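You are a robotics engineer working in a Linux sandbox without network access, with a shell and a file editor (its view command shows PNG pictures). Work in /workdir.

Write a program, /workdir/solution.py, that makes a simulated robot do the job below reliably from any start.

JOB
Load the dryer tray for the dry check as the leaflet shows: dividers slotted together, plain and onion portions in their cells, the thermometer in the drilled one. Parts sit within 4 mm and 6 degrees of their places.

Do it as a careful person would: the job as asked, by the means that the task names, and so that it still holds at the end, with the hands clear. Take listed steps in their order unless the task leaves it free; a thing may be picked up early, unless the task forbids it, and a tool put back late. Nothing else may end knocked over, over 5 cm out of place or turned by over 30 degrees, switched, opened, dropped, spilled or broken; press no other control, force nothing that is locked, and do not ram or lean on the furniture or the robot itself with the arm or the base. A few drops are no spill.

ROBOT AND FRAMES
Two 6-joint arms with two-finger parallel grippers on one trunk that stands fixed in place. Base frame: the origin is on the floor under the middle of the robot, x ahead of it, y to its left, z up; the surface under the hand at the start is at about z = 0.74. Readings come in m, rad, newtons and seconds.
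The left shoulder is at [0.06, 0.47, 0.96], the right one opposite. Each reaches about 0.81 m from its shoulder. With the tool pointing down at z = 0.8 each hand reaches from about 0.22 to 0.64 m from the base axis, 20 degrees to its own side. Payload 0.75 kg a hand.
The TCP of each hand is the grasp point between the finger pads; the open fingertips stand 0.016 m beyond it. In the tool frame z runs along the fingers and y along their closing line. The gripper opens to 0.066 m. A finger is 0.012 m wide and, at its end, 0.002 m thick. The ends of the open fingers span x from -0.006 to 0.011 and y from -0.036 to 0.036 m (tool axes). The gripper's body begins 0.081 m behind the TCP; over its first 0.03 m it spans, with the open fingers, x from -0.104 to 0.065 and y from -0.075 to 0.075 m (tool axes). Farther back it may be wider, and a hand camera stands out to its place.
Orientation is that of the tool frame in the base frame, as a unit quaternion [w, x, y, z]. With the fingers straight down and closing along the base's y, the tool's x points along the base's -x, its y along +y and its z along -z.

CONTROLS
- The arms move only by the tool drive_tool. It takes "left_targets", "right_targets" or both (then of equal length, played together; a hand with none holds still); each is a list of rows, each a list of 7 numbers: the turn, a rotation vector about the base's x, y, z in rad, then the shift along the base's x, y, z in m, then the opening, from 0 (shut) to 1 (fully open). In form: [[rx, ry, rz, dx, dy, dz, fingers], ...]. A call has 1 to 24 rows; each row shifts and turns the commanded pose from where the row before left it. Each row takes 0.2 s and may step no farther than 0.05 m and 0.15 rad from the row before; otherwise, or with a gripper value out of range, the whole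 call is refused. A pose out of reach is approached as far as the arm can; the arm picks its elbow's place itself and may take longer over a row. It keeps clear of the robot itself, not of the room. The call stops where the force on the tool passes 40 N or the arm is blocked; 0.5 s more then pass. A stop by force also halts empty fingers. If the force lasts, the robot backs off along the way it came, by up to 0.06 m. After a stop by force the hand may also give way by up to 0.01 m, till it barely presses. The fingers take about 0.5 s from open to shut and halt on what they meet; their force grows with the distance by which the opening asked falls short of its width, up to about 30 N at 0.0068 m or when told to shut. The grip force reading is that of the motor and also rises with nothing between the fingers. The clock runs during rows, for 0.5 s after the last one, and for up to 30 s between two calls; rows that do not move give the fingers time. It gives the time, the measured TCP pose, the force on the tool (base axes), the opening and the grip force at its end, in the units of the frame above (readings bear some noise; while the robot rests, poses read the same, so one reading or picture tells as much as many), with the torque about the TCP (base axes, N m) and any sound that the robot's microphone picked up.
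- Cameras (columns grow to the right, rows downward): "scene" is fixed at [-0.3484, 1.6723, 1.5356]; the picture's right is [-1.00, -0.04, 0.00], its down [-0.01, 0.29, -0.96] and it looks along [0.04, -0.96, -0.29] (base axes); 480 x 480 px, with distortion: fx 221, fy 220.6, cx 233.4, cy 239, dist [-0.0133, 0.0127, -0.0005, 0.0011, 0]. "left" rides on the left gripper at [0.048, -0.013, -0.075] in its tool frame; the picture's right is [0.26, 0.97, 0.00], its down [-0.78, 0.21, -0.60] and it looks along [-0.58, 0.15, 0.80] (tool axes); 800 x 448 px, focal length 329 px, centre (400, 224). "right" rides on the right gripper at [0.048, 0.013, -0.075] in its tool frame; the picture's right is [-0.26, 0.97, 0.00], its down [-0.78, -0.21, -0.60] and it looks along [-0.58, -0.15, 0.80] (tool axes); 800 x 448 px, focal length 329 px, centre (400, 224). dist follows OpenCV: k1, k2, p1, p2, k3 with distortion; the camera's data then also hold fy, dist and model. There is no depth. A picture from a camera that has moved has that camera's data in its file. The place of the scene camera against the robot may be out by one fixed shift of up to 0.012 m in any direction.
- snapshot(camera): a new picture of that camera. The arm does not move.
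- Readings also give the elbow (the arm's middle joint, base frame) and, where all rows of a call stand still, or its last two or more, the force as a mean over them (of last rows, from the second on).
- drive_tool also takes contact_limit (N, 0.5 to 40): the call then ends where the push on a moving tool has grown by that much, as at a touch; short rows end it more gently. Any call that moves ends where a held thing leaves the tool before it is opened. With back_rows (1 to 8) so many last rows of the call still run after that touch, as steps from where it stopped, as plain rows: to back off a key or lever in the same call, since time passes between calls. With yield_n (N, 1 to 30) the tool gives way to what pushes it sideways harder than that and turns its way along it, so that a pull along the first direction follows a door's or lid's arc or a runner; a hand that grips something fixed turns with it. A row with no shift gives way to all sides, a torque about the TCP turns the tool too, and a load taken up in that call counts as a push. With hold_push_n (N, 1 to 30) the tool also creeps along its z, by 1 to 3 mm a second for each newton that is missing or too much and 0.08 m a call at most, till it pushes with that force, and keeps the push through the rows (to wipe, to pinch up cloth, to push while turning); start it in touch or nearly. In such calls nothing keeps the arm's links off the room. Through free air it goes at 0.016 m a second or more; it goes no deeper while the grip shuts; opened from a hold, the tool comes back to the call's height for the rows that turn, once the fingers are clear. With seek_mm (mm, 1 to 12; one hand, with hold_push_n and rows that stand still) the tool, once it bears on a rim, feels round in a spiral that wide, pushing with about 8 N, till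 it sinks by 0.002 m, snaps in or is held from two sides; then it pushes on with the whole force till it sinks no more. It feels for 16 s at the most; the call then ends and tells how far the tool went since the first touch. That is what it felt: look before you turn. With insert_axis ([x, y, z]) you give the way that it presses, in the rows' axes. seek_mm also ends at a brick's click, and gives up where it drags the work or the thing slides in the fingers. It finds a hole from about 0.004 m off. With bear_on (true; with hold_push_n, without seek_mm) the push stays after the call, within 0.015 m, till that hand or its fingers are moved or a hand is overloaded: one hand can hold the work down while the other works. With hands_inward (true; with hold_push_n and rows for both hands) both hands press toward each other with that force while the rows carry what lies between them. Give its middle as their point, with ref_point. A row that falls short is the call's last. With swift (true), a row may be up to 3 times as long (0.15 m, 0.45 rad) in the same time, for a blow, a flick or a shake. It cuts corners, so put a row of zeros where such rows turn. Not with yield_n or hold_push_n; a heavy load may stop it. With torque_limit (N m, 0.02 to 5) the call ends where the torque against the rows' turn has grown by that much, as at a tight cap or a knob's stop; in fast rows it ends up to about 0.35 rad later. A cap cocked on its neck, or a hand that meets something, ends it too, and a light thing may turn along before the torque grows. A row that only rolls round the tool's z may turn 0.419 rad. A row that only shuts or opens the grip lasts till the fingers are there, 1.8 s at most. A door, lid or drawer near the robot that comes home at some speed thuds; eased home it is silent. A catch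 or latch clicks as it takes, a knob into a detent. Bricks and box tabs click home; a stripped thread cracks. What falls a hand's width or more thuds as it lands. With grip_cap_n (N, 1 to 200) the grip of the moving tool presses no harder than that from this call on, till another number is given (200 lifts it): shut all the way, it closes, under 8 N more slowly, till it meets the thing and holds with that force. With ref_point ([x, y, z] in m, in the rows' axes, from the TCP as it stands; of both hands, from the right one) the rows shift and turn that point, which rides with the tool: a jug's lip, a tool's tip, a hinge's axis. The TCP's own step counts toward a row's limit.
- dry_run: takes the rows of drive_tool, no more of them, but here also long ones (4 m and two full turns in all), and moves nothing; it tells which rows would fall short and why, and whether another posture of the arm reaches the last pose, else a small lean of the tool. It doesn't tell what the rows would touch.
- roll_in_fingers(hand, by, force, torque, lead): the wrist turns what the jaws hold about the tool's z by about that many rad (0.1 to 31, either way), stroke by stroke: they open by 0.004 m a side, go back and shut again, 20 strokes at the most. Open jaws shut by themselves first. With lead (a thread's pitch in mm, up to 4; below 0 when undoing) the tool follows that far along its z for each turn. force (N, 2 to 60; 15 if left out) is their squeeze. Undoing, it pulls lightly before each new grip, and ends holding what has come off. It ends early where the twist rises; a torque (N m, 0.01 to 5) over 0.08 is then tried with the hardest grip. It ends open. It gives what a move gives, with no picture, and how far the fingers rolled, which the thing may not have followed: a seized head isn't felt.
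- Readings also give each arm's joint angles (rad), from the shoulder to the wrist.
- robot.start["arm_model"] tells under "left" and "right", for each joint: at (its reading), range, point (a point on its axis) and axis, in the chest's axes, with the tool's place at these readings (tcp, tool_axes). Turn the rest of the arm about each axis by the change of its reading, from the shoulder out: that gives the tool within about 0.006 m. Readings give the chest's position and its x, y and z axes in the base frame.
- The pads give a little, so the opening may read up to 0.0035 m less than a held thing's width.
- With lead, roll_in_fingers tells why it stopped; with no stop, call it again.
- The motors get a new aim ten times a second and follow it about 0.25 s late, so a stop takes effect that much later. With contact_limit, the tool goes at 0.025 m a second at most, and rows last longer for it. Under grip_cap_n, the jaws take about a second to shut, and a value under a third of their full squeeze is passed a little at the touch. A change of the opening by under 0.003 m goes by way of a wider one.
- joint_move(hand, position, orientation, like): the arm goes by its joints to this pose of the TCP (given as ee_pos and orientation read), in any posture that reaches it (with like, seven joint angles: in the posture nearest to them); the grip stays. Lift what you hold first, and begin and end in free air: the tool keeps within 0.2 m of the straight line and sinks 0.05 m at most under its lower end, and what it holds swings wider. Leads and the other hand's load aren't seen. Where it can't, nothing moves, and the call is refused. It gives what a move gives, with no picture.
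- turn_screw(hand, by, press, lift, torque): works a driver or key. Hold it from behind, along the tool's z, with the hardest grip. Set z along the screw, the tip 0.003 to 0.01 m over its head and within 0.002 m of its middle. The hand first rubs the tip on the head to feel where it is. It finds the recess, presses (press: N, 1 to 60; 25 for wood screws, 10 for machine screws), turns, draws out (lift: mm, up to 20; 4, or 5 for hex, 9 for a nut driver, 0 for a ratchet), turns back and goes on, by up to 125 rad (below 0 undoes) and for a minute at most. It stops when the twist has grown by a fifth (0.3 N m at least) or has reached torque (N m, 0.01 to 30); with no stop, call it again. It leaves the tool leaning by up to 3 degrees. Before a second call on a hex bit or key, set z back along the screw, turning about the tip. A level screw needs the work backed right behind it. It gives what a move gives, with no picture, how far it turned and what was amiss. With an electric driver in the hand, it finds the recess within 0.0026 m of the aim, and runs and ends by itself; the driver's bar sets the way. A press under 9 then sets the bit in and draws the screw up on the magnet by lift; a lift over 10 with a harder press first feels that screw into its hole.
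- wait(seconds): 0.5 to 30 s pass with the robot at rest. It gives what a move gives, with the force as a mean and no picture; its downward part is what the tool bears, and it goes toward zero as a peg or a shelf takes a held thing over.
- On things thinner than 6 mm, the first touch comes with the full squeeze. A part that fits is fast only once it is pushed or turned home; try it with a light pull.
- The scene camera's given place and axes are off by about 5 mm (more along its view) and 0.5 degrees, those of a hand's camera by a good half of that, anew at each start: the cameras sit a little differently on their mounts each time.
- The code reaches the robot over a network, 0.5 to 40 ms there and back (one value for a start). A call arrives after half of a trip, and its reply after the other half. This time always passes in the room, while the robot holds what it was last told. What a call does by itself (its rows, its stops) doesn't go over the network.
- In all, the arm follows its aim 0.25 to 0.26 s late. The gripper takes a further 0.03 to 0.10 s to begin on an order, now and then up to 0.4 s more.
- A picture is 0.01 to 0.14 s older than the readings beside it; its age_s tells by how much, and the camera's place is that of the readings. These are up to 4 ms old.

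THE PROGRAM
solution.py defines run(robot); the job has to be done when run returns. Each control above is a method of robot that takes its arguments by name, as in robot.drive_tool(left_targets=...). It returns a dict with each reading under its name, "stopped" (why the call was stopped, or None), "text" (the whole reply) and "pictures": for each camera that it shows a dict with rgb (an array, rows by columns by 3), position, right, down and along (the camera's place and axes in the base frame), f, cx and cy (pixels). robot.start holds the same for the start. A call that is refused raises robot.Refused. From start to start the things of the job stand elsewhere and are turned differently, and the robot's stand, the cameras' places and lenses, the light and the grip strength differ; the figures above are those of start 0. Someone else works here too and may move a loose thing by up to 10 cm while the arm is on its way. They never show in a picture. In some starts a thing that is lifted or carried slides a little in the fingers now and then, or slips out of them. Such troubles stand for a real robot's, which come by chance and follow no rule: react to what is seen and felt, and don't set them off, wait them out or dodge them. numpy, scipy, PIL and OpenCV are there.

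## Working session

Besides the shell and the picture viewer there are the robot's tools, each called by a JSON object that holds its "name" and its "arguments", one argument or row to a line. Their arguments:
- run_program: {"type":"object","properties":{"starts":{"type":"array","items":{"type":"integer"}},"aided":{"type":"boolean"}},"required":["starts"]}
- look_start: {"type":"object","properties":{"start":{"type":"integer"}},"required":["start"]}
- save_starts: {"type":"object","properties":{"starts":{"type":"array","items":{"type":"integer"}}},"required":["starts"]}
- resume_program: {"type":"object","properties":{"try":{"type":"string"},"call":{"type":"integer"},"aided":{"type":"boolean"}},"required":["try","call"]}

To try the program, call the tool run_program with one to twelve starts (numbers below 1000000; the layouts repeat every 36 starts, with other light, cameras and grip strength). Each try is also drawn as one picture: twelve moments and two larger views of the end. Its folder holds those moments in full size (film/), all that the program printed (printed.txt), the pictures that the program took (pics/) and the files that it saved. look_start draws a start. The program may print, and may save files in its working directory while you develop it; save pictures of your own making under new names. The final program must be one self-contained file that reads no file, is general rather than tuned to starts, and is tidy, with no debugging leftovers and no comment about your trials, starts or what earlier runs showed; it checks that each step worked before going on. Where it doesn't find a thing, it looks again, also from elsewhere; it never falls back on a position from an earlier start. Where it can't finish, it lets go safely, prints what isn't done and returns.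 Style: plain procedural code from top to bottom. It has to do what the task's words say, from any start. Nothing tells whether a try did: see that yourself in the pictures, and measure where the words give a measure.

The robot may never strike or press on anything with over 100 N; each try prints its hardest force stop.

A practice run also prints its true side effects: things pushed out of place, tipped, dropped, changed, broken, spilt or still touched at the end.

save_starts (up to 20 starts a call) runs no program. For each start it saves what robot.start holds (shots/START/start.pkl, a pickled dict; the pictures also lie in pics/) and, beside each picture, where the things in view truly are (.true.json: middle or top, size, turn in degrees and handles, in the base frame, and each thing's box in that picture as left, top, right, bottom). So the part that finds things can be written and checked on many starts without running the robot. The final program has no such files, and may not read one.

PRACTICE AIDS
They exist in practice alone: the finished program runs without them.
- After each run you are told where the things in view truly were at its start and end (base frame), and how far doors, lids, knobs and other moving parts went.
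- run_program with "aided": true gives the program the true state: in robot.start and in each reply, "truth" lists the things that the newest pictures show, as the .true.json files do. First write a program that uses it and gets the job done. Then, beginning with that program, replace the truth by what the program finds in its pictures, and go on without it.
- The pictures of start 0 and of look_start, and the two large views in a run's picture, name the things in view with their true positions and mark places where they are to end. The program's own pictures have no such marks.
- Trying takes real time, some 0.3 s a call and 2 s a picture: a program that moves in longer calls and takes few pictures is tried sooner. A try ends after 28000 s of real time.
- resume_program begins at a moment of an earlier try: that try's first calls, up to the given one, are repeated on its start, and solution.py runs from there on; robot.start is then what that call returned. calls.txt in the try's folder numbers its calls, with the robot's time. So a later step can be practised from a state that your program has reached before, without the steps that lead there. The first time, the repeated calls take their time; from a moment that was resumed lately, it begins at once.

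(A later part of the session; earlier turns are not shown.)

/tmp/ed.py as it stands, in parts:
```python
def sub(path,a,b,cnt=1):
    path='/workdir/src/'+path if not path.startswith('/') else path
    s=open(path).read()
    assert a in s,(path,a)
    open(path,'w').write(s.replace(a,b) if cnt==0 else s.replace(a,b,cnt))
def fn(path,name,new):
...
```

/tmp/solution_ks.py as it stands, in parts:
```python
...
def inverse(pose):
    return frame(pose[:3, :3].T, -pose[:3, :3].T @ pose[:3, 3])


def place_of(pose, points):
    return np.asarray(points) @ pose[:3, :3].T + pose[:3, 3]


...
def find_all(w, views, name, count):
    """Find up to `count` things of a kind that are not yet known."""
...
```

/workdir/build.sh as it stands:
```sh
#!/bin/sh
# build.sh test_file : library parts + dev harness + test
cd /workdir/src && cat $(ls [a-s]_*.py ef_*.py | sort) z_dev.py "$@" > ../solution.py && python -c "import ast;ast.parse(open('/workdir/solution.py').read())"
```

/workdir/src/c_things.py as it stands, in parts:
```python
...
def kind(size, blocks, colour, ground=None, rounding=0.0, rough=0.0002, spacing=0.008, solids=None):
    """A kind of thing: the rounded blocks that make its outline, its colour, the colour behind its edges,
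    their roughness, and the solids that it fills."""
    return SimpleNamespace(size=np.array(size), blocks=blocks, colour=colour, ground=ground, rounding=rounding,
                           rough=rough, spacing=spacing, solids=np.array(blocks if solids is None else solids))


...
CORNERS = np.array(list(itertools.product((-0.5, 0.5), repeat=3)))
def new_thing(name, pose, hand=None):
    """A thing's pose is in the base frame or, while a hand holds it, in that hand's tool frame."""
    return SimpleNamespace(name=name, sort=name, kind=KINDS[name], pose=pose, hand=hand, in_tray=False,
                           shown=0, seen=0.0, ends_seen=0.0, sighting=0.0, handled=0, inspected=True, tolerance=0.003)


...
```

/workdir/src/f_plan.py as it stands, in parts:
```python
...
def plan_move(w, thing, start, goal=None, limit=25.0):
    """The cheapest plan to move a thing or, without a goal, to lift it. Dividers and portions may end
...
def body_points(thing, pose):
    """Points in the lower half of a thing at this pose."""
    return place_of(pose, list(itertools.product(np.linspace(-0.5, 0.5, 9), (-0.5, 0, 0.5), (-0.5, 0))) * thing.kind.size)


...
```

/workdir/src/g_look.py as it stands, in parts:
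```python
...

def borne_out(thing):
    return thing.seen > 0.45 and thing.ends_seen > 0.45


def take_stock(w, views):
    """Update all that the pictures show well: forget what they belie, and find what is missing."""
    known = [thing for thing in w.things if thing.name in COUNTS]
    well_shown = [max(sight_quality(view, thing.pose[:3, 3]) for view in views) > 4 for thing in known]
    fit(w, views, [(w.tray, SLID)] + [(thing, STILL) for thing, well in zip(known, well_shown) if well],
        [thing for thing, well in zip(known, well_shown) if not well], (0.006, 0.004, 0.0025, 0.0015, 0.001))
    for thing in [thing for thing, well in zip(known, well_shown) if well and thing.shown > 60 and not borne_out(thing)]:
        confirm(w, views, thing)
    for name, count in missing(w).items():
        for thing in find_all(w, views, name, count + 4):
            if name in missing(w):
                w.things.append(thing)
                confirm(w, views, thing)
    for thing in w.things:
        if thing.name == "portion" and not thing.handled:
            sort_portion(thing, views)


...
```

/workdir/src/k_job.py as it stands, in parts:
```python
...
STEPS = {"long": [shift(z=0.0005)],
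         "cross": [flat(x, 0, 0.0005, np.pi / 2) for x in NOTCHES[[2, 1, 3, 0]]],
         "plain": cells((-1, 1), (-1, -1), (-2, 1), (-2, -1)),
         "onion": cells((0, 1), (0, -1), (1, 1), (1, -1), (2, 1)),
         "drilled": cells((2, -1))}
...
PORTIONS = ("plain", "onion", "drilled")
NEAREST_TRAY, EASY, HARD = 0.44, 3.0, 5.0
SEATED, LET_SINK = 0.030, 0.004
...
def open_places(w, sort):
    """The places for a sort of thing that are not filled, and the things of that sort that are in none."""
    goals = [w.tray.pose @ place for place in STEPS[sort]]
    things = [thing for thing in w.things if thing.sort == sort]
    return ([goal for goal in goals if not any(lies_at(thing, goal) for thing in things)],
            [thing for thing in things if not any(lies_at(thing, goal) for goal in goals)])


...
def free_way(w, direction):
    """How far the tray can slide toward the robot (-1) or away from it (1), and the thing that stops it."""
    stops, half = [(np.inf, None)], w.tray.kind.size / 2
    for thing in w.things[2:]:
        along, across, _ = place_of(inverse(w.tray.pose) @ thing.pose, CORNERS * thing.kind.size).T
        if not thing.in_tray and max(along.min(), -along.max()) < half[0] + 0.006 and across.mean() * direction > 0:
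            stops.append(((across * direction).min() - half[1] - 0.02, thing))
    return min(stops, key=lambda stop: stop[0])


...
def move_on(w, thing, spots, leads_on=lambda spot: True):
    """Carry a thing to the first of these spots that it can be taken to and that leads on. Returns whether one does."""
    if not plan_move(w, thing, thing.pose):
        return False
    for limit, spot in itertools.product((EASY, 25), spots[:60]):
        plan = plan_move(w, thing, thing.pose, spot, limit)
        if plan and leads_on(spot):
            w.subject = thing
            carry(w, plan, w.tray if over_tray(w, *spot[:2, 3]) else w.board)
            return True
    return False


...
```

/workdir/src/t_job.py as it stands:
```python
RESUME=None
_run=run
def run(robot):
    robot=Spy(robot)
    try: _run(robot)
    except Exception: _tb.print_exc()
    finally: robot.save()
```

```bash
cd /workdir && cat src/d_see.py
```

```text
# ------------------------------------------------------------------ pictures

def ramp(value, zero, one):
    return np.clip((value - zero) / (one - zero), 0, 1)


def white_balance(pictures):
    """Gains that give the green board its known colour."""
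    pixels = np.vstack([rgb[::4, ::4].reshape(-1, 3) for rgb in pictures]) + 4.0
    tints = np.log(pixels[:, [0, 2]] / pixels[:, [1]])
    centre = np.array([-0.38, -0.16])
    for radius in (0.2, 0.15, 0.1, 0.1):
        board = (np.linalg.norm(tints - centre, axis=1) < radius) & (pixels[:, 1] > 50)
        centre = np.median(tints[board], axis=0)
    red, blue = np.exp([-0.36, -0.12] - centre)
    return np.float32([red, 1, blue]) * np.float32(104 / np.median(pixels[board, 1]))


def colour_maps(rgb, gains):
    """How surely each pixel has each of the colours that matter here, from 0 to 255."""
    smooth = (cv2.GaussianBlur(np.float32(rgb), (0, 0), 0.7) + 4) * gains
    red, blue = np.log(smooth[..., 0] / smooth[..., 1]), np.log(smooth[..., 2] / smooth[..., 1])
    bright, plain = smooth.max(axis=2), ramp(np.hypot(red, blue), 0.22, 0.12)
    maps = {"blue": ramp(blue, 0.14, 0.32) * ramp(red, -0.05, -0.25),
            "green": ramp(red, -0.1, -0.24) * ramp(blue, 0.04, -0.04) * ramp(red, -0.85, -0.65) * ramp(bright, 18, 28),
            "brown": ramp(red, 0.0, 0.1) * ramp(red - blue, 0.22, 0.38),
            "grey": plain * ramp(bright, 55, 75),
            "dark": ramp(bright, 68, 52)}
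    return {name: np.uint8(255 * value) for name, value in maps.items()}


def pixels_of(arm, camera, points):
    """Where points of the base frame lie in the picture, and their depths."""
    local = place_of(inverse(camera), points)
    return arm.centre + arm.focal * local[:, :2] / np.maximum(local[:, 2:], 1e-3), local[:, 2]


def sample(image, pixels):
    grid = np.float32(pixels.reshape(len(pixels), -1, 2))
    values = cv2.remap(image, grid, None, cv2.INTER_LINEAR)
    return np.float32(values).reshape(pixels.shape[:-1] + image.shape[2:])


SURVEYING = np.array([0.0005] * 3 + [0.0018] * 3)
WORKING = np.array([0.0005, 0.0005, 0.0012, 0.004, 0.004, 0.002])
WATCHING = np.array([0.0025] * 3 + [0.007] * 3)


def look(w, hand, doubt=WORKING):
    """Take a picture with a hand's camera, and note how the arms stood and how doubtful its pose is."""
    rgb = np.ascontiguousarray(w.robot.snapshot(camera=hand)["pictures"][hand]["rgb"])
    return SimpleNamespace(arm=w.arms[hand], rgb=rgb, colours=None, doubt=doubt, slack=np.zeros(6),
                           stances=[(arm, arm.q, arm.width) for arm in w.arms.values()], width=w.arms[hand].width)


def colours_of(view):
    if view.colours is None:
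        view.colours = colour_maps(view.rgb, view.arm.gains)
    return view.colours


def joints_in(view, arm):
    return next(q for other, q, _ in view.stances if other is arm)


def tool_in(view, arm):
    return nudged(tool_pose(arm, joints_in(view, arm)), view.slack * (arm is view.arm))


def camera_in(view):
    return tool_in(view, view.arm) @ view.arm.mount


def pose_in(w, view, thing):
    return thing.pose if thing.hand is None else tool_in(view, w.arms[thing.hand]) @ thing.pose


def clear_of_fingers(view):
    """A mask of the pixels that the fingers of both hands leave free."""
    mask, camera = np.full(view.rgb.shape[:2], 255, np.uint8), camera_in(view)
    for (arm, _, width), hull, side in itertools.product(view.stances, FINGER_HULLS, (-1, 1)):
        points = place_of(tool_in(view, arm), (np.array(hull) + (0, width / 2, 0)) * (1, side, 1))
        pixels, depths = pixels_of(view.arm, camera, points)
        if arm is view.arm or depths.min() > 0.02:
            cv2.fillConvexPoly(mask, cv2.convexHull(np.int32(np.clip(pixels, -3000, 3000))), 0)
    return cv2.erode(mask, np.ones((9, 9), np.uint8), borderType=cv2.BORDER_CONSTANT, borderValue=0)


# ------------------------------------------------------------------ fitting outlines to pictures

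def block_outline(corners, eye, spacing):
    """Points on a box's outline as seen from the eye, each with its outward and its lengthwise direction."""
    rows, facing = [np.zeros((0, 9))], np.array([eye < corners[0], eye > corners[1]])
    for along, a, b in itertools.product(range(3), (0, 1), (0, 1)):
        i, j = (along + 1) % 3, (along + 2) % 3
        if facing[a, i] != facing[b, j]:
            count = max(1, int((corners[1, along] - corners[0, along]) / spacing))
            edge = np.zeros((count, 9))
            edge[:, along] = np.linspace(*corners[:, along], 2 * count + 1)[1::2]
            edge[:, [i, j, 3 + i, 3 + j, 6 + along]] = corners[a, i], corners[b, j], 2 * a - 1, 2 * b - 1, 1
            rows.append(edge)
    return np.vstack(rows)


def finger_outline(width):
    rows = []
    for side, (edge, front) in itertools.product((-1, 1), zip(FINGER_EDGES, (1, -1))):
        tip, root = (edge + (0, width / 2, 0)) * (1, side, 1)
        rows += [np.r_[tip + part * (root - tip), front, 0, 0, unit(root - tip)] for part in np.linspace(0.2, 1, 25)]
    return np.array(rows)


def hidden_by(thing, pose, eye, points, alike):
    """Which sight lines meet the thing before the points or, if it is coloured alike, anywhere."""
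    start = place_of(inverse(pose), eye)
    rays = place_of(inverse(pose), points) - start
    cuts = (thing.kind.solids[:, :, None] - start) / np.where(np.abs(rays) < 1e-9, 1e-9, rays)
    enter, leave = cuts.min(axis=1).max(axis=2), cuts.max(axis=1).min(axis=2)
    return ((enter < leave) & (leave > 0) & ((enter < 1) | alike)).any(axis=0)


def find_edges(view, inside, outside, pixels, normals, reach):
    """Search across the expected outline for the change of colour. Returns its offsets and how clear it is."""
    steps = np.arange(-reach - 4, reach + 5)
    across = pixels[:, None] + steps[:, None] * normals[:, None]
    within, without = sample(inside, across), sample(outside, across)
    at = np.arange(4, len(steps) - 4)
    clarity = np.minimum((within[:, at - 1] + within[:, at - 2]) / 2,
                         (without[:, at + 2] + without[:, at + 3] + without[:, at + 4]) / 3) / 255
    clarity *= 1 - 0.4 * (steps[at] / reach) ** 2
    offsets = np.float64(steps[at][clarity.argmax(axis=1)])
    for _ in range(2):
        profile = sample(view.rgb, pixels[:, None] + (offsets[:, None] + np.linspace(-2.5, 2.5, 11))[..., None]
                         * normals[:, None])
        ground = profile[:, -2:].mean(axis=1, keepdims=True)
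        contrast = profile[:, :2].mean(axis=1, keepdims=True) - ground
        share = ((profile - ground) * contrast).sum(axis=2) / ((contrast**2).sum(axis=2) + 1e-6)
        offsets += (np.clip(share, 0, 1).sum(axis=1) - 5.5) / 2
    return offsets, clarity.max(axis=1)


def measure(w, view, thing, free_pixels, doubt):
    """Compare a thing's expected outline with a picture, searching as far as `doubt` metres from it."""
    arm, camera, pose, shape = view.arm, camera_in(view), pose_in(w, view, thing), thing.kind
    eye = camera[:3, 3]
    if thing.name == "fingers":
        outline = finger_outline(view.width)
    else:
        outline = np.vstack([block_outline(b, place_of(inverse(pose), eye), shape.spacing) for b in shape.blocks])
    points, ends = place_of(pose, outline[:, :3]), np.abs(outline[:, 0]) > shape.size[0] / 2 - 0.006
    planes = unit(np.cross(points - eye, outline[:, 6:] @ pose[:3, :3].T))
    planes *= np.sign((planes * (outline[:, 3:6] @ pose[:3, :3].T)).sum(axis=1))[:, None]
    points += shape.rounding * planes
    pixels, depths = pixels_of(arm, camera, points)
    keep = (depths > 0.03) & (depths < 0.6) & (np.abs(pixels - arm.centre) < arm.centre - 5).all(axis=1)
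    if thing.name != "fingers" and keep.any():
        keep[keep] = sample(free_pixels, pixels[keep]) > 250
        apart = np.unique(np.round(np.c_[pixels / 4, planes]), axis=0, return_index=True)[1]
        keep &= np.isin(np.arange(len(keep)), apart)
        beside = points + planes * 3 * depths[:, None] / arm.focal
        for other in w.things:
            if keep.any() and other.name != "board" and not (other is thing and thing.name == "portion"):
                keep[keep] = ~hidden_by(other, pose_in(w, view, other), eye, beside[keep],
                                        other.kind.colour == shape.colour != "grey")
    if keep.sum() < 3:
        return None
    points, pixels, depths, planes = points[keep], pixels[keep], depths[keep], planes[keep]
    slant = planes @ camera[:3, :2]
    scale = depths * np.linalg.norm(slant, axis=1) / arm.focal
    colours = colours_of(view)
    outside = colours[shape.ground] if shape.ground else 255 - colours[shape.colour]
    reach = int(np.clip(doubt / np.median(scale), 3, 45))
    offsets, clarity = find_edges(view, colours[shape.colour], outside, pixels, unit(slant), reach)
    return SimpleNamespace(view=view, thing=thing, clear=clarity > 0.4, gaps=offsets * scale,
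                           slopes=np.c_[planes, np.cross(points, planes)], ends=ends[keep],
                           noise=np.hypot(np.hypot(0.4 * scale, shape.rough), (reach - 3) * scale / 5),
                           pixels=pixels, normals=unit(slant), scale=scale)  # dev


def twists(pose, axes=None):
    """Shifts and turns about a pose's origin, along the given axes, as twists about the base's origin."""
    axes = np.eye(3) if axes is None else axes
    return np.block([[axes, np.cross(pose[:3, 3], axes.T).T], [np.zeros((3, 3)), axes]])


def arm_twists(view, arm):
    """How the tool moves with the arm's joint offsets and with its base."""
    _, axes, points = chain(arm.side, arm.base, joints_in(view, arm) + arm.offsets)
    return np.hstack([np.c_[np.cross(points, axes), axes].T, twists(arm.base)])


ARM_DOUBT = np.r_[0.02, 0.02, 0.02, 0.05, 0.02, 0.03, [0.003] * 3, [0.012] * 3, [0.0025] * 3, [0.003] * 3]


def gap_slopes(w, found, columns, size):
    """How a measured outline moves against its camera with each unknown."""
    view, thing, result = found.view, found.thing, np.zeros((6, size))
    for hand, sign in ((view.arm.name, -1), (thing.hand, 1)):
        if hand == view.arm.name:
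            result[:, columns[id(view)]] += sign * twists(tool_in(view, view.arm))
        if hand in columns:
            result[:, columns[hand][:12]] += sign * arm_twists(view, w.arms[hand])
    if view.arm.name in columns:
        result[:, columns[view.arm.name][12:]] -= twists(camera_in(view), tool_in(view, view.arm)[:3, :3])
    if thing.in_tray and id(w.tray) in columns:
        result[:, columns[id(w.tray)]] += twists(w.tray.pose)
    if id(thing) in columns:
        axes = None if thing.hand is None else tool_in(view, w.arms[thing.hand])[:3, :3]
        result[:, columns[id(thing)]] += twists(pose_in(w, view, thing), axes)
    return result


def fit(w, views, loose, fixed=(), doubts=(0.008, 0.005, 0.003, 0.001, 0.001), calibrate=False, unseen=None):
    """Move the loose things, given as (thing, doubt of its pose), till their outlines match the pictures.

    Each picture's camera pose gives a little, held by the fixed things; with `calibrate`, so do the arms'
    offsets, bases and camera mounts. Each thing's `shown` becomes the number of its outline's points in view,
    `seen` the share of them that match, and `ends_seen` the share that is found at its ends.
    """
    things = [thing for thing, _ in loose if thing is not unseen] + [thing for thing in fixed if thing.name != "thermometer"]
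    arms = list(w.arms.values()) if calibrate else []
    priors = ([(id(thing), doubt) for thing, doubt in loose] + [(arm.name, ARM_DOUBT) for arm in arms]
              + [(id(view), view.doubt) for view in views])
    ends = np.cumsum([len(doubt) for _, doubt in priors])
    columns = {key: np.arange(end - len(doubt), end) for (key, doubt), end in zip(priors, ends)}
    stiffness = 1 / np.concatenate([doubt for _, doubt in priors]) ** 2
    strain = np.concatenate([np.zeros(6 * len(loose))]
                            + [np.r_[arm.offsets, step_between(arm.given_base, arm.base),
                                     step_between(arm.given_mount, arm.mount)] for arm in arms]
                            + [view.slack for view in views])
    for doubt in doubts:
        masks = [clear_of_fingers(view) for view in views]
        measured = [measure(w, view, thing, mask, doubt) for view, mask in zip(views, masks) for thing in things
                    if thing.name != "fingers" or thing.hand == view.arm.name]
        measured = [found for found in measured if found is not None]
        slopes = [gap_slopes(w, found, columns, ends[-1]) for found in measured]
        change = np.zeros(ends[-1])
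        for _ in range(4):
            information, pull = np.diag(stiffness), -stiffness * strain
            for found, slope in zip(measured, slopes):
                misses = (found.gaps - found.slopes @ (slope @ change)) / found.noise
                weights = found.clear / (1 + (misses / 2) ** 2) ** 2 / found.noise**2 / max(3, found.clear.sum() / 12)
                information += slope.T @ ((found.slopes.T * weights) @ found.slopes) @ slope
                pull += slope.T @ (found.slopes.T @ (weights * found.gaps))
            change = np.linalg.solve(information, pull)
        strain += change
        for thing, _ in loose:
            move_to(w, thing, nudged(thing.pose, change[columns[id(thing)]]))
        for arm in arms:
            offsets, base, mount = change[columns[arm.name]].reshape(3, 6)
            arm.offsets, arm.base, arm.mount = arm.offsets + offsets, nudged(arm.base, base), nudged(arm.mount, mount)
        for view in views:
            view.slack = view.slack + change[columns[id(view)]]
    for thing in things:
        own = [(found.clear, np.abs(found.gaps) < 2.5 * found.noise, found.ends)
               for found in measured if found.thing is thing]
        clear, near, ends = np.hstack([np.zeros((3, 0), bool), *own])
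        thing.shown, thing.seen = len(clear), (clear & near).sum() / (5 + len(clear))
        thing.ends_seen = (2 + (clear & ends).sum()) / (3 + ends.sum())
    w.measured = measured  # dev
```

```bash
cd /workdir && for r in runs/028_*; do echo $r $(stat -c %y $r/cp_0.pkl | cut -c12-19) $(stat -c %y $r/notes.txt | cut -c12-19) $(stat -c %y $r/film.png | cut -c12-19); done; du -sh runs; df -h /workdir | tail -1; ls runs/028_start30 | grep -v -E "^(m0|m1|cp_|k_)" ; cat src/e_find.py
```

```text
runs/028_start14 00:06:31 00:59:49 00:00:00
runs/028_start30 00:06:34 00:57:21 00:00:00
runs/028_start37 00:06:35 00:21:48 00:00:00
runs/028_start53 00:06:34 00:25:05 00:00:00
4.8G	runs
/dev/vda        252G  6.9G   75G   9% /
calls.txt
film
film.png
log.pkl
notes.txt
pics
printed.txt
solution.py
# ------------------------------------------------------------------ finding things

COUNTS = {"long": 1, "cross": 4, "portion": 10}
CELL = 0.002
WORK_AREA = np.array([[0.2, -0.72], [0.9, 0.72]])
LYING = np.array([0.02, 0.02, 1e-4, 1e-4, 1e-4, 0.2])
ASLANT = np.array([0.02, 0.02, 0.002, 0.05, 0.05, 0.2])


def plan_view(views, maps, masks, height):
    """Maps made from the pictures, laid on a level plane and blended; rows run along y. Unseen cells are NaN."""
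    xs, ys = np.meshgrid(*[np.arange(low, high, CELL) for low, high in WORK_AREA.T])
    points = np.c_[xs.ravel(), ys.ravel(), np.full(xs.size, height)]
    total, weights = np.zeros(xs.shape), np.zeros(xs.shape)
    for view, values, mask in zip(views, maps, masks):
        camera = camera_in(view)
        pixels, depths = pixels_of(view.arm, camera, points)
        pixels = np.where(depths[:, None] > 0.03, pixels, -9).reshape(*xs.shape, 2)
        ranges = np.linalg.norm(points - camera[:3, 3], axis=1).reshape(xs.shape)
        weight = (sample(mask, pixels) > 250) * (camera[2, 3] - height) ** 2 / ranges**3
        total += weight * sample(values, pixels) / 255
        weights += weight
    return np.float32(np.where(weights > 0.15, total / np.maximum(weights, 1e-9), np.nan))


def colour_plan(views, colour, height):
    return plan_view(views, [colours_of(view)[colour] for view in views], map(clear_of_fingers, views), height)


def best_rectangle(plan, size, rim, yaws):
    """The rectangle that is fullest of the colour while its rim is emptiest: score, x, y and yaw."""
    side, best = int(np.hypot(*plan.shape)), (-1.0, 0.0, 0.0, 0.0)
    inner = np.maximum(np.round(np.array(size) / CELL / 2).astype(int) * 2 - 1, 1)
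    outer = inner + 2 * round(rim / CELL)
    filled, middle = np.nan_to_num(plan, nan=0.3), np.array(plan.shape[::-1]) / 2
    for yaw in yaws:
        axes = about(2, yaw)[:2, :2]
        warp = np.c_[axes, middle - axes @ (side / 2, side / 2)]
        turned = cv2.warpAffine(filled, warp, (side, side), flags=cv2.INTER_LINEAR | cv2.WARP_INVERSE_MAP)
        core, whole = (cv2.boxFilter(turned, -1, tuple(map(int, box)), normalize=False) for box in (inner, outer))
        _, score, _, spot = cv2.minMaxLoc(core / float(inner.prod()) - (whole - core) / float(outer.prod() - inner.prod()))
        if score > best[0]:
            best = (score, *(WORK_AREA[0] + CELL * (warp @ (*spot, 1))), yaw)
    return best


def outline_cells(pose, size):
    return np.int32((place_of(pose, CORNERS[[0, 2, 6, 4]] * size)[:, :2] - WORK_AREA[0]) / CELL + 0.5)


def area_of(plan, pose, size):
    return cv2.fillConvexPoly(np.zeros_like(plan), outline_cells(pose, size), 1)


def find_all(w, views, name, count):
    """Find up to `count` things of a kind that are not yet known."""
    shape = KINDS[name]
    plan = colour_plan(views, shape.colour, BOARD_TOP + shape.size[2] - 0.004)
    size = shape.size[:2] if name == "portion" else (shape.size[0], 0.005)
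    yaws = np.radians(np.arange(0, 180, {"long": 1, "cross": 2, "portion": 5}[name]))
    found, known = [], [thing for thing in w.things if thing.kind.colour == shape.colour and thing.hand is None]
    while len(found) < count:
        for thing in known + found:
            cv2.fillConvexPoly(plan, outline_cells(thing.pose, thing.kind.size + 0.008), 0)
        score, x, y, yaw = best_rectangle(plan, size, 0.014, yaws)
        if score < 0.35:
            break
        reach = 12 if shape.colour == "blue" else 0
        poses = [flat(x, y, 0, yaw) @ shift(CELL * along) for along in range(-reach, reach + 1)]
        pose = max(poses, key=lambda pose: np.nansum(plan * area_of(plan, pose, shape.size + 0.002)))
        found.append(new_thing(name, resting(w, name, *pose[:2, 3], yaw)))
    return found


def find_board(views):
    green = cv2.morphologyEx(np.uint8(colour_plan(views, "green", BOARD_TOP) > 0.5), cv2.MORPH_OPEN, np.ones((7, 7)))
    _, labels, stats, _ = cv2.connectedComponentsWithStats(green)
    large = np.flatnonzero(stats[:, cv2.CC_STAT_AREA] > 0.01 / CELL**2)
    cells = np.argwhere(np.isin(labels, large[large > 0]))
    if not len(cells):
        raise Trouble("the board is not in view")
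    middle, (length, width), angle = cv2.minAreaRect(np.float32(cells[:, ::-1]))
    yaw = np.radians(angle + 90 * (width > length))
    return new_thing("board", flat(*(WORK_AREA[0] + CELL * np.array(middle)), BOARD_TOP - 0.004, yaw))


def find_tray(w, views):
    plan = sum(colour_plan(views, colour, BOARD_TOP + 0.015) for colour in ("grey", "brown"))
    plan *= area_of(plan, w.board.pose, w.board.kind.size)
    score, x, y, yaw = best_rectangle(plan, KINDS["tray"].size[:2], 0.02, np.radians(np.arange(60, 121, 2)))
    if score < 0.4:
        raise Trouble("the tray is not in view")
    return new_thing("tray", flat(x, y, BOARD_TOP + 0.0105, yaw - np.pi))


def find_stand(w, views):
    plan = colour_plan(views, "dark", BOARD_TOP + 0.008)
    plan *= area_of(plan, w.board.pose, w.board.kind.size)
    for thing in w.things[1:]:
        cv2.fillConvexPoly(plan, outline_cells(thing.pose, thing.kind.size + 0.008), 0)
    score, x, y, _ = best_rectangle(plan, (0.04, 0.04), 0.01, [0.0])
    return [new_thing("stand", shift(x, y, BOARD_TOP + 0.013))] if score > 0.3 else []


def calibrate(w, views):
    """Find the board, the tray and the dividers, and calibrate both arms against them."""
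    for arm in w.arms.values():
        arm.offsets, arm.base, arm.mount = np.zeros(6), arm.given_base, arm.given_mount
        arm.gains = white_balance([view.rgb for view in views if view.arm is arm])
    w.things, fingers = [], [new_thing("fingers", np.eye(4), hand) for hand in HANDS]
    fit(w, views, [], fingers, (0.005, 0.003, 0.001), calibrate=True)
    w.board = find_board(views)
    w.things = [w.board]
    fit(w, views, [(w.board, LYING)], fingers, (0.04, 0.03, 0.02, 0.01, 0.005), calibrate=True)
    w.tray = find_tray(w, views)
    w.things.append(w.tray)
    fit(w, views, [(thing, LYING) for thing in w.things], fingers, (0.015, 0.008, 0.004), calibrate=True)
    for name, count in COUNTS.items():
        w.things += find_all(w, views, name, count)
    for doubts in ((0.006, 0.004), (0.003, 0.002), (0.001,)):
        fit(w, views, [(thing, LYING) for thing in w.things], fingers, doubts, calibrate=True)
        for thing in w.things[2:]:
            thing.pose = resting(w, thing.name, *thing.pose[:2, 3], yaw_of(thing.pose))
    w.things += find_stand(w, views)
```

```bash
cd /workdir && cat > /tmp/e1.py <<'EOF'
from ed import *
sub('k_job.py','along, across, _ = place_of(inverse(w.tray.pose) @ thing.pose, CORNERS * thing.kind.size).T','along, across, _ = body_points(thing, inverse(w.tray.pose) @ thing.pose).T')
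sub('k_job.py','    if not plan_move(w, thing, thing.pose):\n        return False','    if thing.handled > MOST_HANDLING or not plan_move(w, thing, thing.pose):\n        return False')
sub('k_job.py','NEAREST_TRAY, EASY, HARD = 0.44, 3.0, 5.0','NEAREST_TRAY, EASY, HARD, MOST_HANDLING = 0.44, 3.0, 5.0, 6')
fn('g_look.py','borne_out','''def borne_out(thing):
    """Whether the last pictures matched a thing; a divider in the tray may lie in the portions' shade."""
    return thing.seen > (0.27 if thing.in_tray and thing.name != "portion" else 0.45) and thing.ends_seen > 0.45
''')
sub('g_look.py','''        for thing in find_all(w, views, name, count + 4):
''','''        covered = [new_thing(name, place) for place in open_places(w, name)[0]] if name in STEPS else []
        for thing in find_all(w, views, name, count + 4) + covered:
''')
EOF
cat ed.py; PYTHONPATH=. python /tmp/e1.py && ./build.sh t_job.py && free -m && nproc
```

```text
def sub(path,a,b,cnt=1):
    path='/workdir/src/'+path if not path.startswith('/') else path
    s=open(path).read()
    assert a in s,(path,a)
    open(path,'w').write(s.replace(a,b) if cnt==0 else s.replace(a,b,cnt))
def fn(path,name,new):
    "replace a whole top-level def"
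    import re
    path='/workdir/src/'+path
    s=open(path).read()
    m=re.search(r'^def '+name+r'\(.*?(?=^\S|\Z)',s,re.S|re.M)
    m=re.search(r'^def '+name+r'\([^\n]*\n(?:(?:[ \t][^\n]*)?\n)*',s,re.M)
    assert m,(path,name)
    open(path,'w').write(s[:m.start()]+(new.strip('\n')+'\n\n\n' if new.strip() else '')+s[m.end():])
               total        used        free      shared  buff/cache   available
Mem:            3987         347        3679          13         167        3639
Swap:              0           0           0
2
```

{"name": "run_program", "arguments": {
  "starts": [14,30,39,42,43,47,51,63],
  "aided": true
}}

```text
start 14: the program ran to its end; ended at 2455 s after 1448 calls; force stops 1, the hardest at 40 N; side effects: none; picture: runs/029_start14/film.png
truly, at the start (base frame, m): dryer tray middle [0.629, 0.12, 0.758], turned -90.0 degrees; long divider middle [0.481, 0.12, 0.756], turned -90.0 degrees; cross divider middle [0.355, 0.142, 0.748], turned -90.0 degrees; cross divider middle [0.398, 0.005, 0.756], turned -90.0 degrees; cross divider middle [0.438, 0.235, 0.756], turned -90.0 degrees; cross divider middle [0.438, 0.005, 0.756], turned -90.0 degrees; plain beef portion middle [0.456, 0.436, 0.759], turned 3.0 degrees; plain beef portion middle [0.409, 0.572, 0.759], turned -94.0 degrees; plain beef portion middle [0.581, 0.435, 0.759], turned -2.0 degrees; plain beef portion middle [0.595, 0.539, 0.759], turned 57.0 degrees; onion beef portion middle [0.436, -0.195, 0.759], turned 3.0 degrees; onion beef portion middle [0.425, -0.319, 0.759], turned 10.0 degrees; onion beef portion middle [0.556, -0.195, 0.759], turned -5.0 degrees; onion beef portion middle [0.628, -0.415, 0.751], turned 4.0 degrees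; onion beef portion middle [0.676, -0.195, 0.759], turned 3.0 degrees; drilled onion portion middle [0.689, -0.308, 0.759], turned 134.0 degrees
truly, at the end (base frame, m): dryer tray middle [0.442, 0.122, 0.758], turned -90.0 degrees; long divider middle [0.442, 0.124, 0.759], turned -89.0 degrees; cross divider middle [0.44, 0.271, 0.759], turned 0.0 degrees; cross divider middle [0.444, -0.025, 0.759], turned -179.0 degrees; cross divider middle [0.441, 0.172, 0.759], turned 1.0 degrees; cross divider middle [0.444, 0.074, 0.759], turned 0.0 degrees; plain beef portion middle [0.486, 0.32, 0.762], turned -90.0 degrees; plain beef portion middle [0.397, 0.319, 0.762], turned -90.0 degrees; plain beef portion middle [0.397, 0.221, 0.762], turned 91.0 degrees; plain beef portion middle [0.487, 0.22, 0.762], turned -89.0 degrees; onion beef portion middle [0.396, 0.121, 0.762], turned 91.0 degrees; onion beef portion middle [0.396, 0.023, 0.762], turned 90.0 degrees; onion beef portion middle [0.49, -0.074, 0.762], turned 90.0 degrees; onion beef portion middle [0.491, 0.024, 0.762], turned 90.0 degrees; onion beef portion middle [0.487, 0.122, 0.762], turned 90.0 degrees; drilled onion portion middle [0.397, -0.076, 0.762], turned -90.0 degrees
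Trouble: a move was stopped: stopped in row 1 (left hand): the force on the tool passed its limit at 40 N (the readings are from after the stop); the commanded pose is now the measured one
Trouble: the portion sits badly in the fingers
Trouble: the tray is not where it was
Trouble: the tray is not where it was
Trouble: the tray is not where it was
Trouble: the tray is not where it was
Trouble: the tray is not where it was
Trouble: the tray is not where it was
Trouble: the tray is not where it was
Trouble: the tray is not where it was
Trouble: the tray is not where it was
Trouble: the tray is not where it was
Trouble: the tray is not where it was
Trouble: the tray is not where it was
Trouble: the tray is not where it was
Trouble: the tray is not where it was
Not done: the tray not back in its place; the thermometer not seen standing in its hole.
calls 1448 pictures 567 real s 2694 cpu 606

start 30: the program ran to its end; ended at 1323 s after 843 calls; force stops 0; side effects: none; picture: runs/029_start30/film.png
truly, at the start (base frame, m): dryer tray middle [0.529, 0.02, 0.758], turned -90.0 degrees; long divider middle [0.381, 0.02, 0.756], turned -90.0 degrees; cross divider middle [0.298, 0.135, 0.756], turned -90.0 degrees; cross divider middle [0.338, 0.135, 0.756], turned -90.0 degrees; cross divider middle [0.336, -0.084, 0.756], turned -89.0 degrees; plain beef portion middle [0.306, 0.332, 0.759], turned -174.0 degrees; plain beef portion middle [0.313, 0.476, 0.758], turned -11.0 degrees; plain beef portion middle [0.481, 0.335, 0.759], turned -2.0 degrees; plain beef portion middle [0.45, 0.444, 0.759], turned 159.0 degrees; onion beef portion middle [0.381, -0.495, 0.751], turned 90.0 degrees; onion beef portion middle [0.336, -0.385,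 0.759], turned -4.0 degrees; onion beef portion middle [0.456, -0.295, 0.759], turned -5.0 degrees; onion beef portion middle [0.456, -0.385, 0.759], turned 2.0 degrees; onion beef portion middle [0.576, -0.295, 0.759], turned 3.0 degrees; drilled onion portion middle [0.579, -0.415, 0.759], turned 131.0 degrees; button thermometer middle [0.674, 0.321, 0.749], turned 78.0 degrees
truly, at the end (base frame, m): dryer tray middle [0.53, 0.021, 0.758], turned -90.0 degrees; long divider middle [0.53, 0.022, 0.759], turned -89.0 degrees; plain beef portion middle [0.575, 0.218, 0.762], turned -89.0 degrees; plain beef portion middle [0.484, 0.217, 0.762], turned -90.0 degrees; plain beef portion middle [0.578, 0.119, 0.762], turned 91.0 degrees; plain beef portion middle [0.483, 0.121, 0.762], turned 91.0 degrees; onion beef portion middle [0.484, -0.078, 0.762], turned 90.0 degrees; onion beef portion middle [0.579, -0.175, 0.762], turned -90.0 degrees; onion beef portion middle [0.485, 0.021, 0.762], turned 90.0 degrees; onion beef portion middle [0.579, -0.077, 0.762], turned 90.0 degrees; onion beef portion middle [0.578, 0.02, 0.762], turned 91.0 degrees; drilled onion portion middle [0.485, -0.175, 0.762], turned 89.0 degrees; thermometer stand middle [0.586, 0.38, 0.758], turned -90.0 degrees
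Trouble: the thermometer is not in the fingers
The tray is loaded.
calls 843 pictures 265 real s 1545 cpu 234

start 39: the program ran to its end; ended at 1018 s after 620 calls; force stops 0; side effects: none; picture: runs/029_start39/film.png
truly, at the start (base frame, m): dryer tray middle [0.579, 0.07, 0.758], turned -90.0 degrees; long divider middle [0.431, 0.07, 0.756], turned -90.0 degrees; cross divider middle [0.348, 0.185, 0.756], turned -90.0 degrees; cross divider middle [0.348, -0.045, 0.756], turned -90.0 degrees; cross divider middle [0.388, 0.185, 0.756], turned -90.0 degrees; cross divider middle [0.388, -0.045, 0.756], turned -90.0 degrees; plain beef portion middle [0.462, 0.429, 0.759], turned 161.0 degrees; plain beef portion middle [0.359, 0.545, 0.756], turned 167.0 degrees; plain beef portion middle [0.716, 0.417, 0.755], turned 96.0 degrees; plain beef portion middle [0.59, 0.499, 0.759], turned -5.0 degrees; onion beef portion middle [0.386, -0.245, 0.759], turned 3.0 degrees; onion beef portion middle [0.35, -0.393, 0.757], turned 24.0 degrees; onion beef portion middle [0.506, -0.245, 0.759], turned -5.0 degrees; onion beef portion middle [0.453, -0.356, 0.759], turned 94.0 degrees; onion beef portion middle [0.626, -0.245, 0.759], turned 3.0 degrees; green board middle [0.503, 0.07, 0.744], turned -90.0 degrees
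truly, at the end (base frame, m): dryer tray middle [0.579, 0.07, 0.758], turned -90.0 degrees; long divider middle [0.58, 0.07, 0.759], turned -90.0 degrees; cross divider middle [0.58, 0.217, 0.759], turned -180.0 degrees; plain beef portion middle [0.532, 0.168, 0.762], turned 91.0 degrees; plain beef portion middle [0.625, 0.267, 0.762], turned 91.0 degrees; plain beef portion middle [0.533, 0.265, 0.762], turned 89.0 degrees; plain beef portion middle [0.625, 0.168, 0.762], turned -90.0 degrees; onion beef portion middle [0.532, -0.028, 0.762], turned -90.0 degrees; onion beef portion middle [0.628, -0.125, 0.762], turned 90.0 degrees; onion beef portion middle [0.532, 0.07, 0.762], turned 90.0 degrees; onion beef portion middle [0.627, -0.028, 0.762], turned 90.0 degrees; onion beef portion middle [0.625, 0.069, 0.762], turned 90.0 degrees; drilled onion portion middle [0.533, -0.127, 0.762], turned 91.0 degrees; thermometer stand middle [0.636, 0.43, 0.758], turned -90.0 degrees
Trouble: the cross is not where it was
The tray is loaded.
calls 620 pictures 199 real s 1258 cpu 199

start 42: the program ran to its end; ended at 2397 s after 1406 calls; force stops 2, the hardest at 42 N; side effects: none; picture: runs/029_start42/film.png
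truly, at the start (base frame, m): dryer tray middle [0.628, 0.07, 0.758], turned -90.0 degrees; long divider middle [0.48, 0.07, 0.756], turned -90.0 degrees; cross divider middle [0.397, 0.185, 0.756], turned -90.0 degrees; cross divider middle [0.398, -0.045, 0.756], turned -90.0 degrees; cross divider middle [0.437, 0.185, 0.756], turned -90.0 degrees; cross divider middle [0.438, -0.045, 0.756], turned -90.0 degrees; plain beef portion middle [0.548, 0.573, 0.751], turned -177.0 degrees; plain beef portion middle [0.397, 0.449, 0.759], turned 177.0 degrees; plain beef portion middle [0.58, 0.385, 0.759], turned -2.0 degrees; plain beef portion middle [0.58, 0.475, 0.759], turned 5.0 degrees; onion beef portion middle [0.436, -0.245, 0.759], turned 3.0 degrees; onion beef portion middle [0.43, -0.453, 0.751], turned -107.0 degrees; onion beef portion middle [0.556, -0.245, 0.759], turned -5.0 degrees; onion beef portion middle [0.554, -0.428, 0.751], turned -148.0 degrees; onion beef portion middle [0.708, -0.25, 0.759], turned 170.0 degrees; drilled onion portion middle [0.676, -0.335, 0.759], turned -2.0 degrees
truly, at the end (base frame, m): dryer tray middle [0.445, 0.069, 0.758], turned -91.0 degrees; long divider middle [0.446, 0.07, 0.759], turned -90.0 degrees; cross divider middle [0.446, 0.217, 0.759], turned -1.0 degrees; plain beef portion middle [0.496, 0.266, 0.762], turned -91.0 degrees; plain beef portion middle [0.402, 0.265, 0.762], turned 90.0 degrees; plain beef portion middle [0.399, 0.17, 0.762], turned -92.0 degrees; onion beef portion middle [0.397, -0.027, 0.762], turned -92.0 degrees; onion beef portion middle [0.488, -0.13, 0.762], turned -91.0 degrees; onion beef portion middle [0.398, 0.07, 0.762], turned 89.0 degrees; onion beef portion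 middle [0.489, -0.031, 0.762], turned -91.0 degrees; onion beef portion middle [0.491, 0.068, 0.762], turned -91.0 degrees; drilled onion portion middle [0.394, -0.127, 0.762], turned 88.0 degrees; button thermometer middle [0.401, 0.579, 0.76], turned 9.0 degrees
Trouble: the tray is not where it was
Trouble: the tray is not where it was
Trouble: a move was stopped: stopped in row 13 (left hand): the arm was blocked; the commanded pose is now the measured one
Trouble: the fingers are held up on their way to the portion
Trouble: the fingers are held up on their way to the portion
Trouble: a move was stopped: stopped in row 1 (left hand): the force on the tool passed its limit at 42 N (the readings are from after the stop); the commanded pose is now the measured one
Trouble: a move was stopped: stopped in row 5 (left hand): the force on the tool passed its limit at 40 N (the readings are from after the stop); the commanded pose is now the measured one
Trouble: the portion is not where it was
Trouble: the tray is not where it was
Trouble: the tray is not where it was
Trouble: the tray is not where it was
Trouble: the tray is not where it was
Trouble: the tray is not where it was
Trouble: the tray is not where it was
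Trouble: the tray is not where it was
Trouble: the tray is not where it was
Not done: the tray not back in its place; the thermometer not seen standing in its hole.
calls 1406 pictures 565 real s 2946 cpu 895

start 43: the program ran to its end; ended at 1158 s after 712 calls; force stops 0; side effects: none; picture: runs/029_start43/film.png
truly, at the start (base frame, m): dryer tray middle [0.579, 0.07, 0.758], turned -90.0 degrees; long divider middle [0.431, 0.07, 0.756], turned -90.0 degrees; cross divider middle [0.348, 0.185, 0.756], turned -90.0 degrees; cross divider middle [0.348, -0.045, 0.756], turned -90.0 degrees; cross divider middle [0.388, 0.185, 0.756], turned -90.0 degrees; cross divider middle [0.388, -0.045, 0.756], turned -90.0 degrees; plain beef portion middle [0.428, 0.415, 0.759], turned -108.0 degrees; plain beef portion middle [0.409, 0.54, 0.757], turned 75.0 degrees; plain beef portion middle [0.549, 0.429, 0.759], turned 84.0 degrees; plain beef portion middle [0.535, 0.557, 0.755], turned -153.0 degrees; onion beef portion middle [0.553, -0.419, 0.751], turned 177.0 degrees; onion beef portion middle [0.372, -0.268, 0.759], turned 147.0 degrees; onion beef portion middle [0.506, -0.245, 0.759], turned -5.0 degrees; onion beef portion middle [0.445, -0.411, 0.756], turned 93.0 degrees; onion beef portion middle [0.626, -0.245, 0.759], turned 3.0 degrees; drilled onion portion middle [0.626, -0.335, 0.759], turned -2.0 degrees
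truly, at the end (base frame, m): dryer tray middle [0.579, 0.071, 0.758], turned -90.0 degrees; long divider middle [0.58, 0.071, 0.759], turned -90.0 degrees; cross divider middle [0.581, 0.219, 0.759], turned 180.0 degrees; plain beef portion middle [0.625, 0.268, 0.762], turned -90.0 degrees; plain beef portion middle [0.53, 0.268, 0.762], turned -90.0 degrees; plain beef portion middle [0.627, 0.17, 0.762], turned 90.0 degrees; onion beef portion middle [0.624, 0.07, 0.762], turned 90.0 degrees; drilled onion portion middle [0.531, -0.125, 0.762], turned 90.0 degrees; thermometer stand middle [0.636, 0.43, 0.758], turned -90.0 degrees
Trouble: the cross is not where it was
Trouble: the cross is not where it was
Trouble: the cross is not where it was
The tray is loaded.
calls 712 pictures 250 real s 1404 cpu 224

start 47: the program ran to its end; ended at 1179 s after 710 calls; force stops 0; side effects: none; picture: runs/029_start47/film.png
truly, at the start (base frame, m): dryer tray middle [0.579, -0.03, 0.758], turned -90.0 degrees; long divider middle [0.431, -0.03, 0.756], turned -90.0 degrees; cross divider middle [0.329, 0.051, 0.756], turned 97.0 degrees; cross divider middle [0.348, -0.145, 0.756], turned -90.0 degrees; cross divider middle [0.387, 0.085, 0.756], turned -90.0 degrees; cross divider middle [0.388, -0.145, 0.756], turned -90.0 degrees; plain beef portion middle [0.395, 0.294, 0.759], turned -163.0 degrees; plain beef portion middle [0.477, 0.507, 0.751], turned 179.0 degrees; plain beef portion middle [0.725, 0.317, 0.755], turned -114.0 degrees; plain beef portion middle [0.465, 0.383, 0.759], turned 177.0 degrees; onion beef portion middle [0.453, -0.434, 0.759], turned 17.0 degrees; onion beef portion middle [0.433, -0.545, 0.751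], turned 4.0 degrees; onion beef portion middle [0.506, -0.345, 0.759], turned -5.0 degrees; onion beef portion middle [0.557, -0.55, 0.751], turned 40.0 degrees; onion beef portion middle [0.608, -0.386, 0.759], turned -93.0 degrees; drilled onion portion middle [0.339, -0.363, 0.759], turned -105.0 degrees
truly, at the end (base frame, m): dryer tray middle [0.579, -0.029, 0.758], turned -90.0 degrees; long divider middle [0.579, -0.028, 0.759], turned -90.0 degrees; cross divider middle [0.579, -0.176, 0.759], turned 0.0 degrees; plain beef portion middle [0.625, 0.168, 0.762], turned 90.0 degrees; onion beef portion middle [0.534, -0.127, 0.762], turned 90.0 degrees; onion beef portion middle [0.627, -0.225, 0.762], turned 90.0 degrees; onion beef portion middle [0.627, -0.127, 0.762], turned -90.0 degrees; drilled onion portion middle [0.532, -0.225, 0.762], turned -90.0 degrees
Trouble: the portion is not where it was
The tray is loaded.
calls 710 pictures 247 real s 1438 cpu 230

start 51: the program ran to its end; ended at 568 s after 327 calls; force stops 0; side effects: none; picture: runs/029_start51/film.png
truly, at the start (base frame, m): dryer tray middle [0.628, 0.07, 0.758], turned -90.0 degrees; long divider middle [0.48, 0.07, 0.756], turned -90.0 degrees; cross divider middle [0.397, 0.185, 0.756], turned -90.0 degrees; cross divider middle [0.398, -0.045, 0.756], turned -90.0 degrees; cross divider middle [0.437, 0.185, 0.756], turned -90.0 degrees; cross divider middle [0.438, -0.045, 0.756], turned -90.0 degrees; plain beef portion middle [0.5, 0.432, 0.759], turned 97.0 degrees; plain beef portion middle [0.505, 0.593, 0.751], turned 135.0 degrees; plain beef portion middle [0.594, 0.401, 0.759], turned 177.0 degrees; plain beef portion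 middle [0.775, 0.469, 0.755], turned -54.0 degrees; onion beef portion middle [0.436, -0.245, 0.759], turned 3.0 degrees; onion beef portion middle [0.485, -0.445, 0.751], turned 30.0 degrees; onion beef portion middle [0.556, -0.245, 0.759], turned -5.0 degrees; onion beef portion middle [0.556, -0.335, 0.759], turned 2.0 degrees; onion beef portion middle [0.695, -0.337, 0.759], turned -88.0 degrees; drilled onion portion middle [0.618, -0.448, 0.751], turned -24.0 degrees
truly, at the end (base frame, m): dryer tray middle [0.436, 0.069, 0.758], turned -90.0 degrees; long divider middle [0.437, 0.07, 0.759], turned -89.0 degrees; cross divider middle [0.435, 0.217, 0.759], turned 1.0 degrees; cross divider middle [0.438, -0.079, 0.759], turned -179.0 degrees; cross divider middle [0.437, 0.02, 0.759], turned 1.0 degrees; plain beef portion middle [0.481, 0.266, 0.762], turned 90.0 degrees; plain beef portion middle [0.387, 0.168, 0.762], turned 90.0 degrees; plain beef portion middle [0.481, 0.168, 0.762], turned -90.0 degrees; plain beef portion middle [0.775, 0.469, 0.755], turned -54.0 degrees; onion beef portion middle [0.436, -0.245, 0.759], turned 3.0 degrees; onion beef portion middle [0.485, -0.445, 0.751], turned 30.0 degrees; onion beef portion middle [0.556, -0.245, 0.759], turned -5.0 degrees; onion beef portion middle [0.556, -0.335, 0.759], turned 2.0 degrees; onion beef portion middle [0.695, -0.337, 0.759], turned -88.0 degrees; drilled onion portion middle [0.618, -0.448, 0.751], turned -24.0 degrees; button thermometer middle [0.651, 0.608, 0.76], turned -24.0 degrees
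Trouble: no plain one can be brought to its place
Trouble: no plain one can be brought to its place
Trouble: no plain one can be brought to its place
Trouble: no plain one can be brought to its place
Trouble: no plain one can be brought to its place
Trouble: no plain one can be brought to its place
Trouble: no plain one can be brought to its place
Trouble: no plain one can be brought to its place
Trouble: no plain one can be brought to its place
Trouble: no plain one can be brought to its place
Trouble: no plain one can be brought to its place
Trouble: no plain one can be brought to its place
Trouble: no plain one can be brought to its place
Trouble: no plain one can be brought to its place
Trouble: no plain one can be brought to its place
Trouble: no plain one can be brought to its place
Not done: 1 plain portion(s) not in place; 5 onion portion(s) not in place; 1 drilled portion(s) not in place; the tray not back in its place; the thermometer not seen standing in its hole.
calls 327 pictures 99 real s 868 cpu 169

start 63: the program ran to its end; ended at 972 s after 590 calls; force stops 0; side effects: none; picture: runs/029_start63/film.png
truly, at the start (base frame, m): dryer tray middle [0.579, -0.03, 0.758], turned -90.0 degrees; long divider middle [0.431, -0.03, 0.756], turned -90.0 degrees; cross divider middle [0.348, 0.085, 0.756], turned -90.0 degrees; cross divider middle [0.323, -0.181, 0.756], turned 80.0 degrees; cross divider middle [0.388, 0.085, 0.756], turned -90.0 degrees; cross divider middle [0.388, -0.145, 0.756], turned -90.0 degrees; plain beef portion middle [0.406, 0.285, 0.759], turned 4.0 degrees; plain beef portion middle [0.359, 0.391, 0.759], turned -146.0 degrees; plain beef portion middle [0.531, 0.285, 0.759], turned -2.0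 degrees; plain beef portion middle [0.554, 0.458, 0.755], turned 140.0 degrees; onion beef portion middle [0.386, -0.345, 0.759], turned 3.0 degrees; onion beef portion middle [0.378, -0.514, 0.756], turned -38.0 degrees; onion beef portion middle [0.502, -0.367, 0.759], turned 59.0 degrees; onion beef portion middle [0.513, -0.471, 0.759], turned 170.0 degrees; onion beef portion middle [0.626, -0.345, 0.759], turned 3.0 degrees; drilled onion portion middle [0.674, -0.495, 0.757], turned -88.0 degrees
truly, at the end (base frame, m): dryer tray middle [0.579, -0.029, 0.758], turned -90.0 degrees; long divider middle [0.581, -0.029, 0.759], turned -90.0 degrees; cross divider middle [0.58, -0.176, 0.759], turned -1.0 degrees; plain beef portion middle [0.626, 0.167, 0.762], turned 90.0 degrees; plain beef portion middle [0.533, 0.167, 0.762], turned -90.0 degrees; plain beef portion middle [0.533, 0.069, 0.762], turned -90.0 degrees; plain beef portion middle [0.626, 0.07, 0.762], turned 90.0 degrees; onion beef portion middle [0.534, -0.128, 0.762], turned 91.0 degrees; onion beef portion middle [0.628, -0.226, 0.762], turned 90.0 degrees; onion beef portion middle [0.628, -0.126, 0.762], turned 90.0 degrees; onion beef portion middle [0.534, -0.029, 0.762], turned -90.0 degrees; onion beef portion middle [0.626, -0.029, 0.762], turned 90.0 degrees; drilled onion portion middle [0.534, -0.226, 0.762], turned 89.0 degrees; thermometer stand middle [0.636, 0.33, 0.758], turned -90.0 degrees
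The tray is loaded.
calls 590 pictures 174 real s 1191 cpu 174
```

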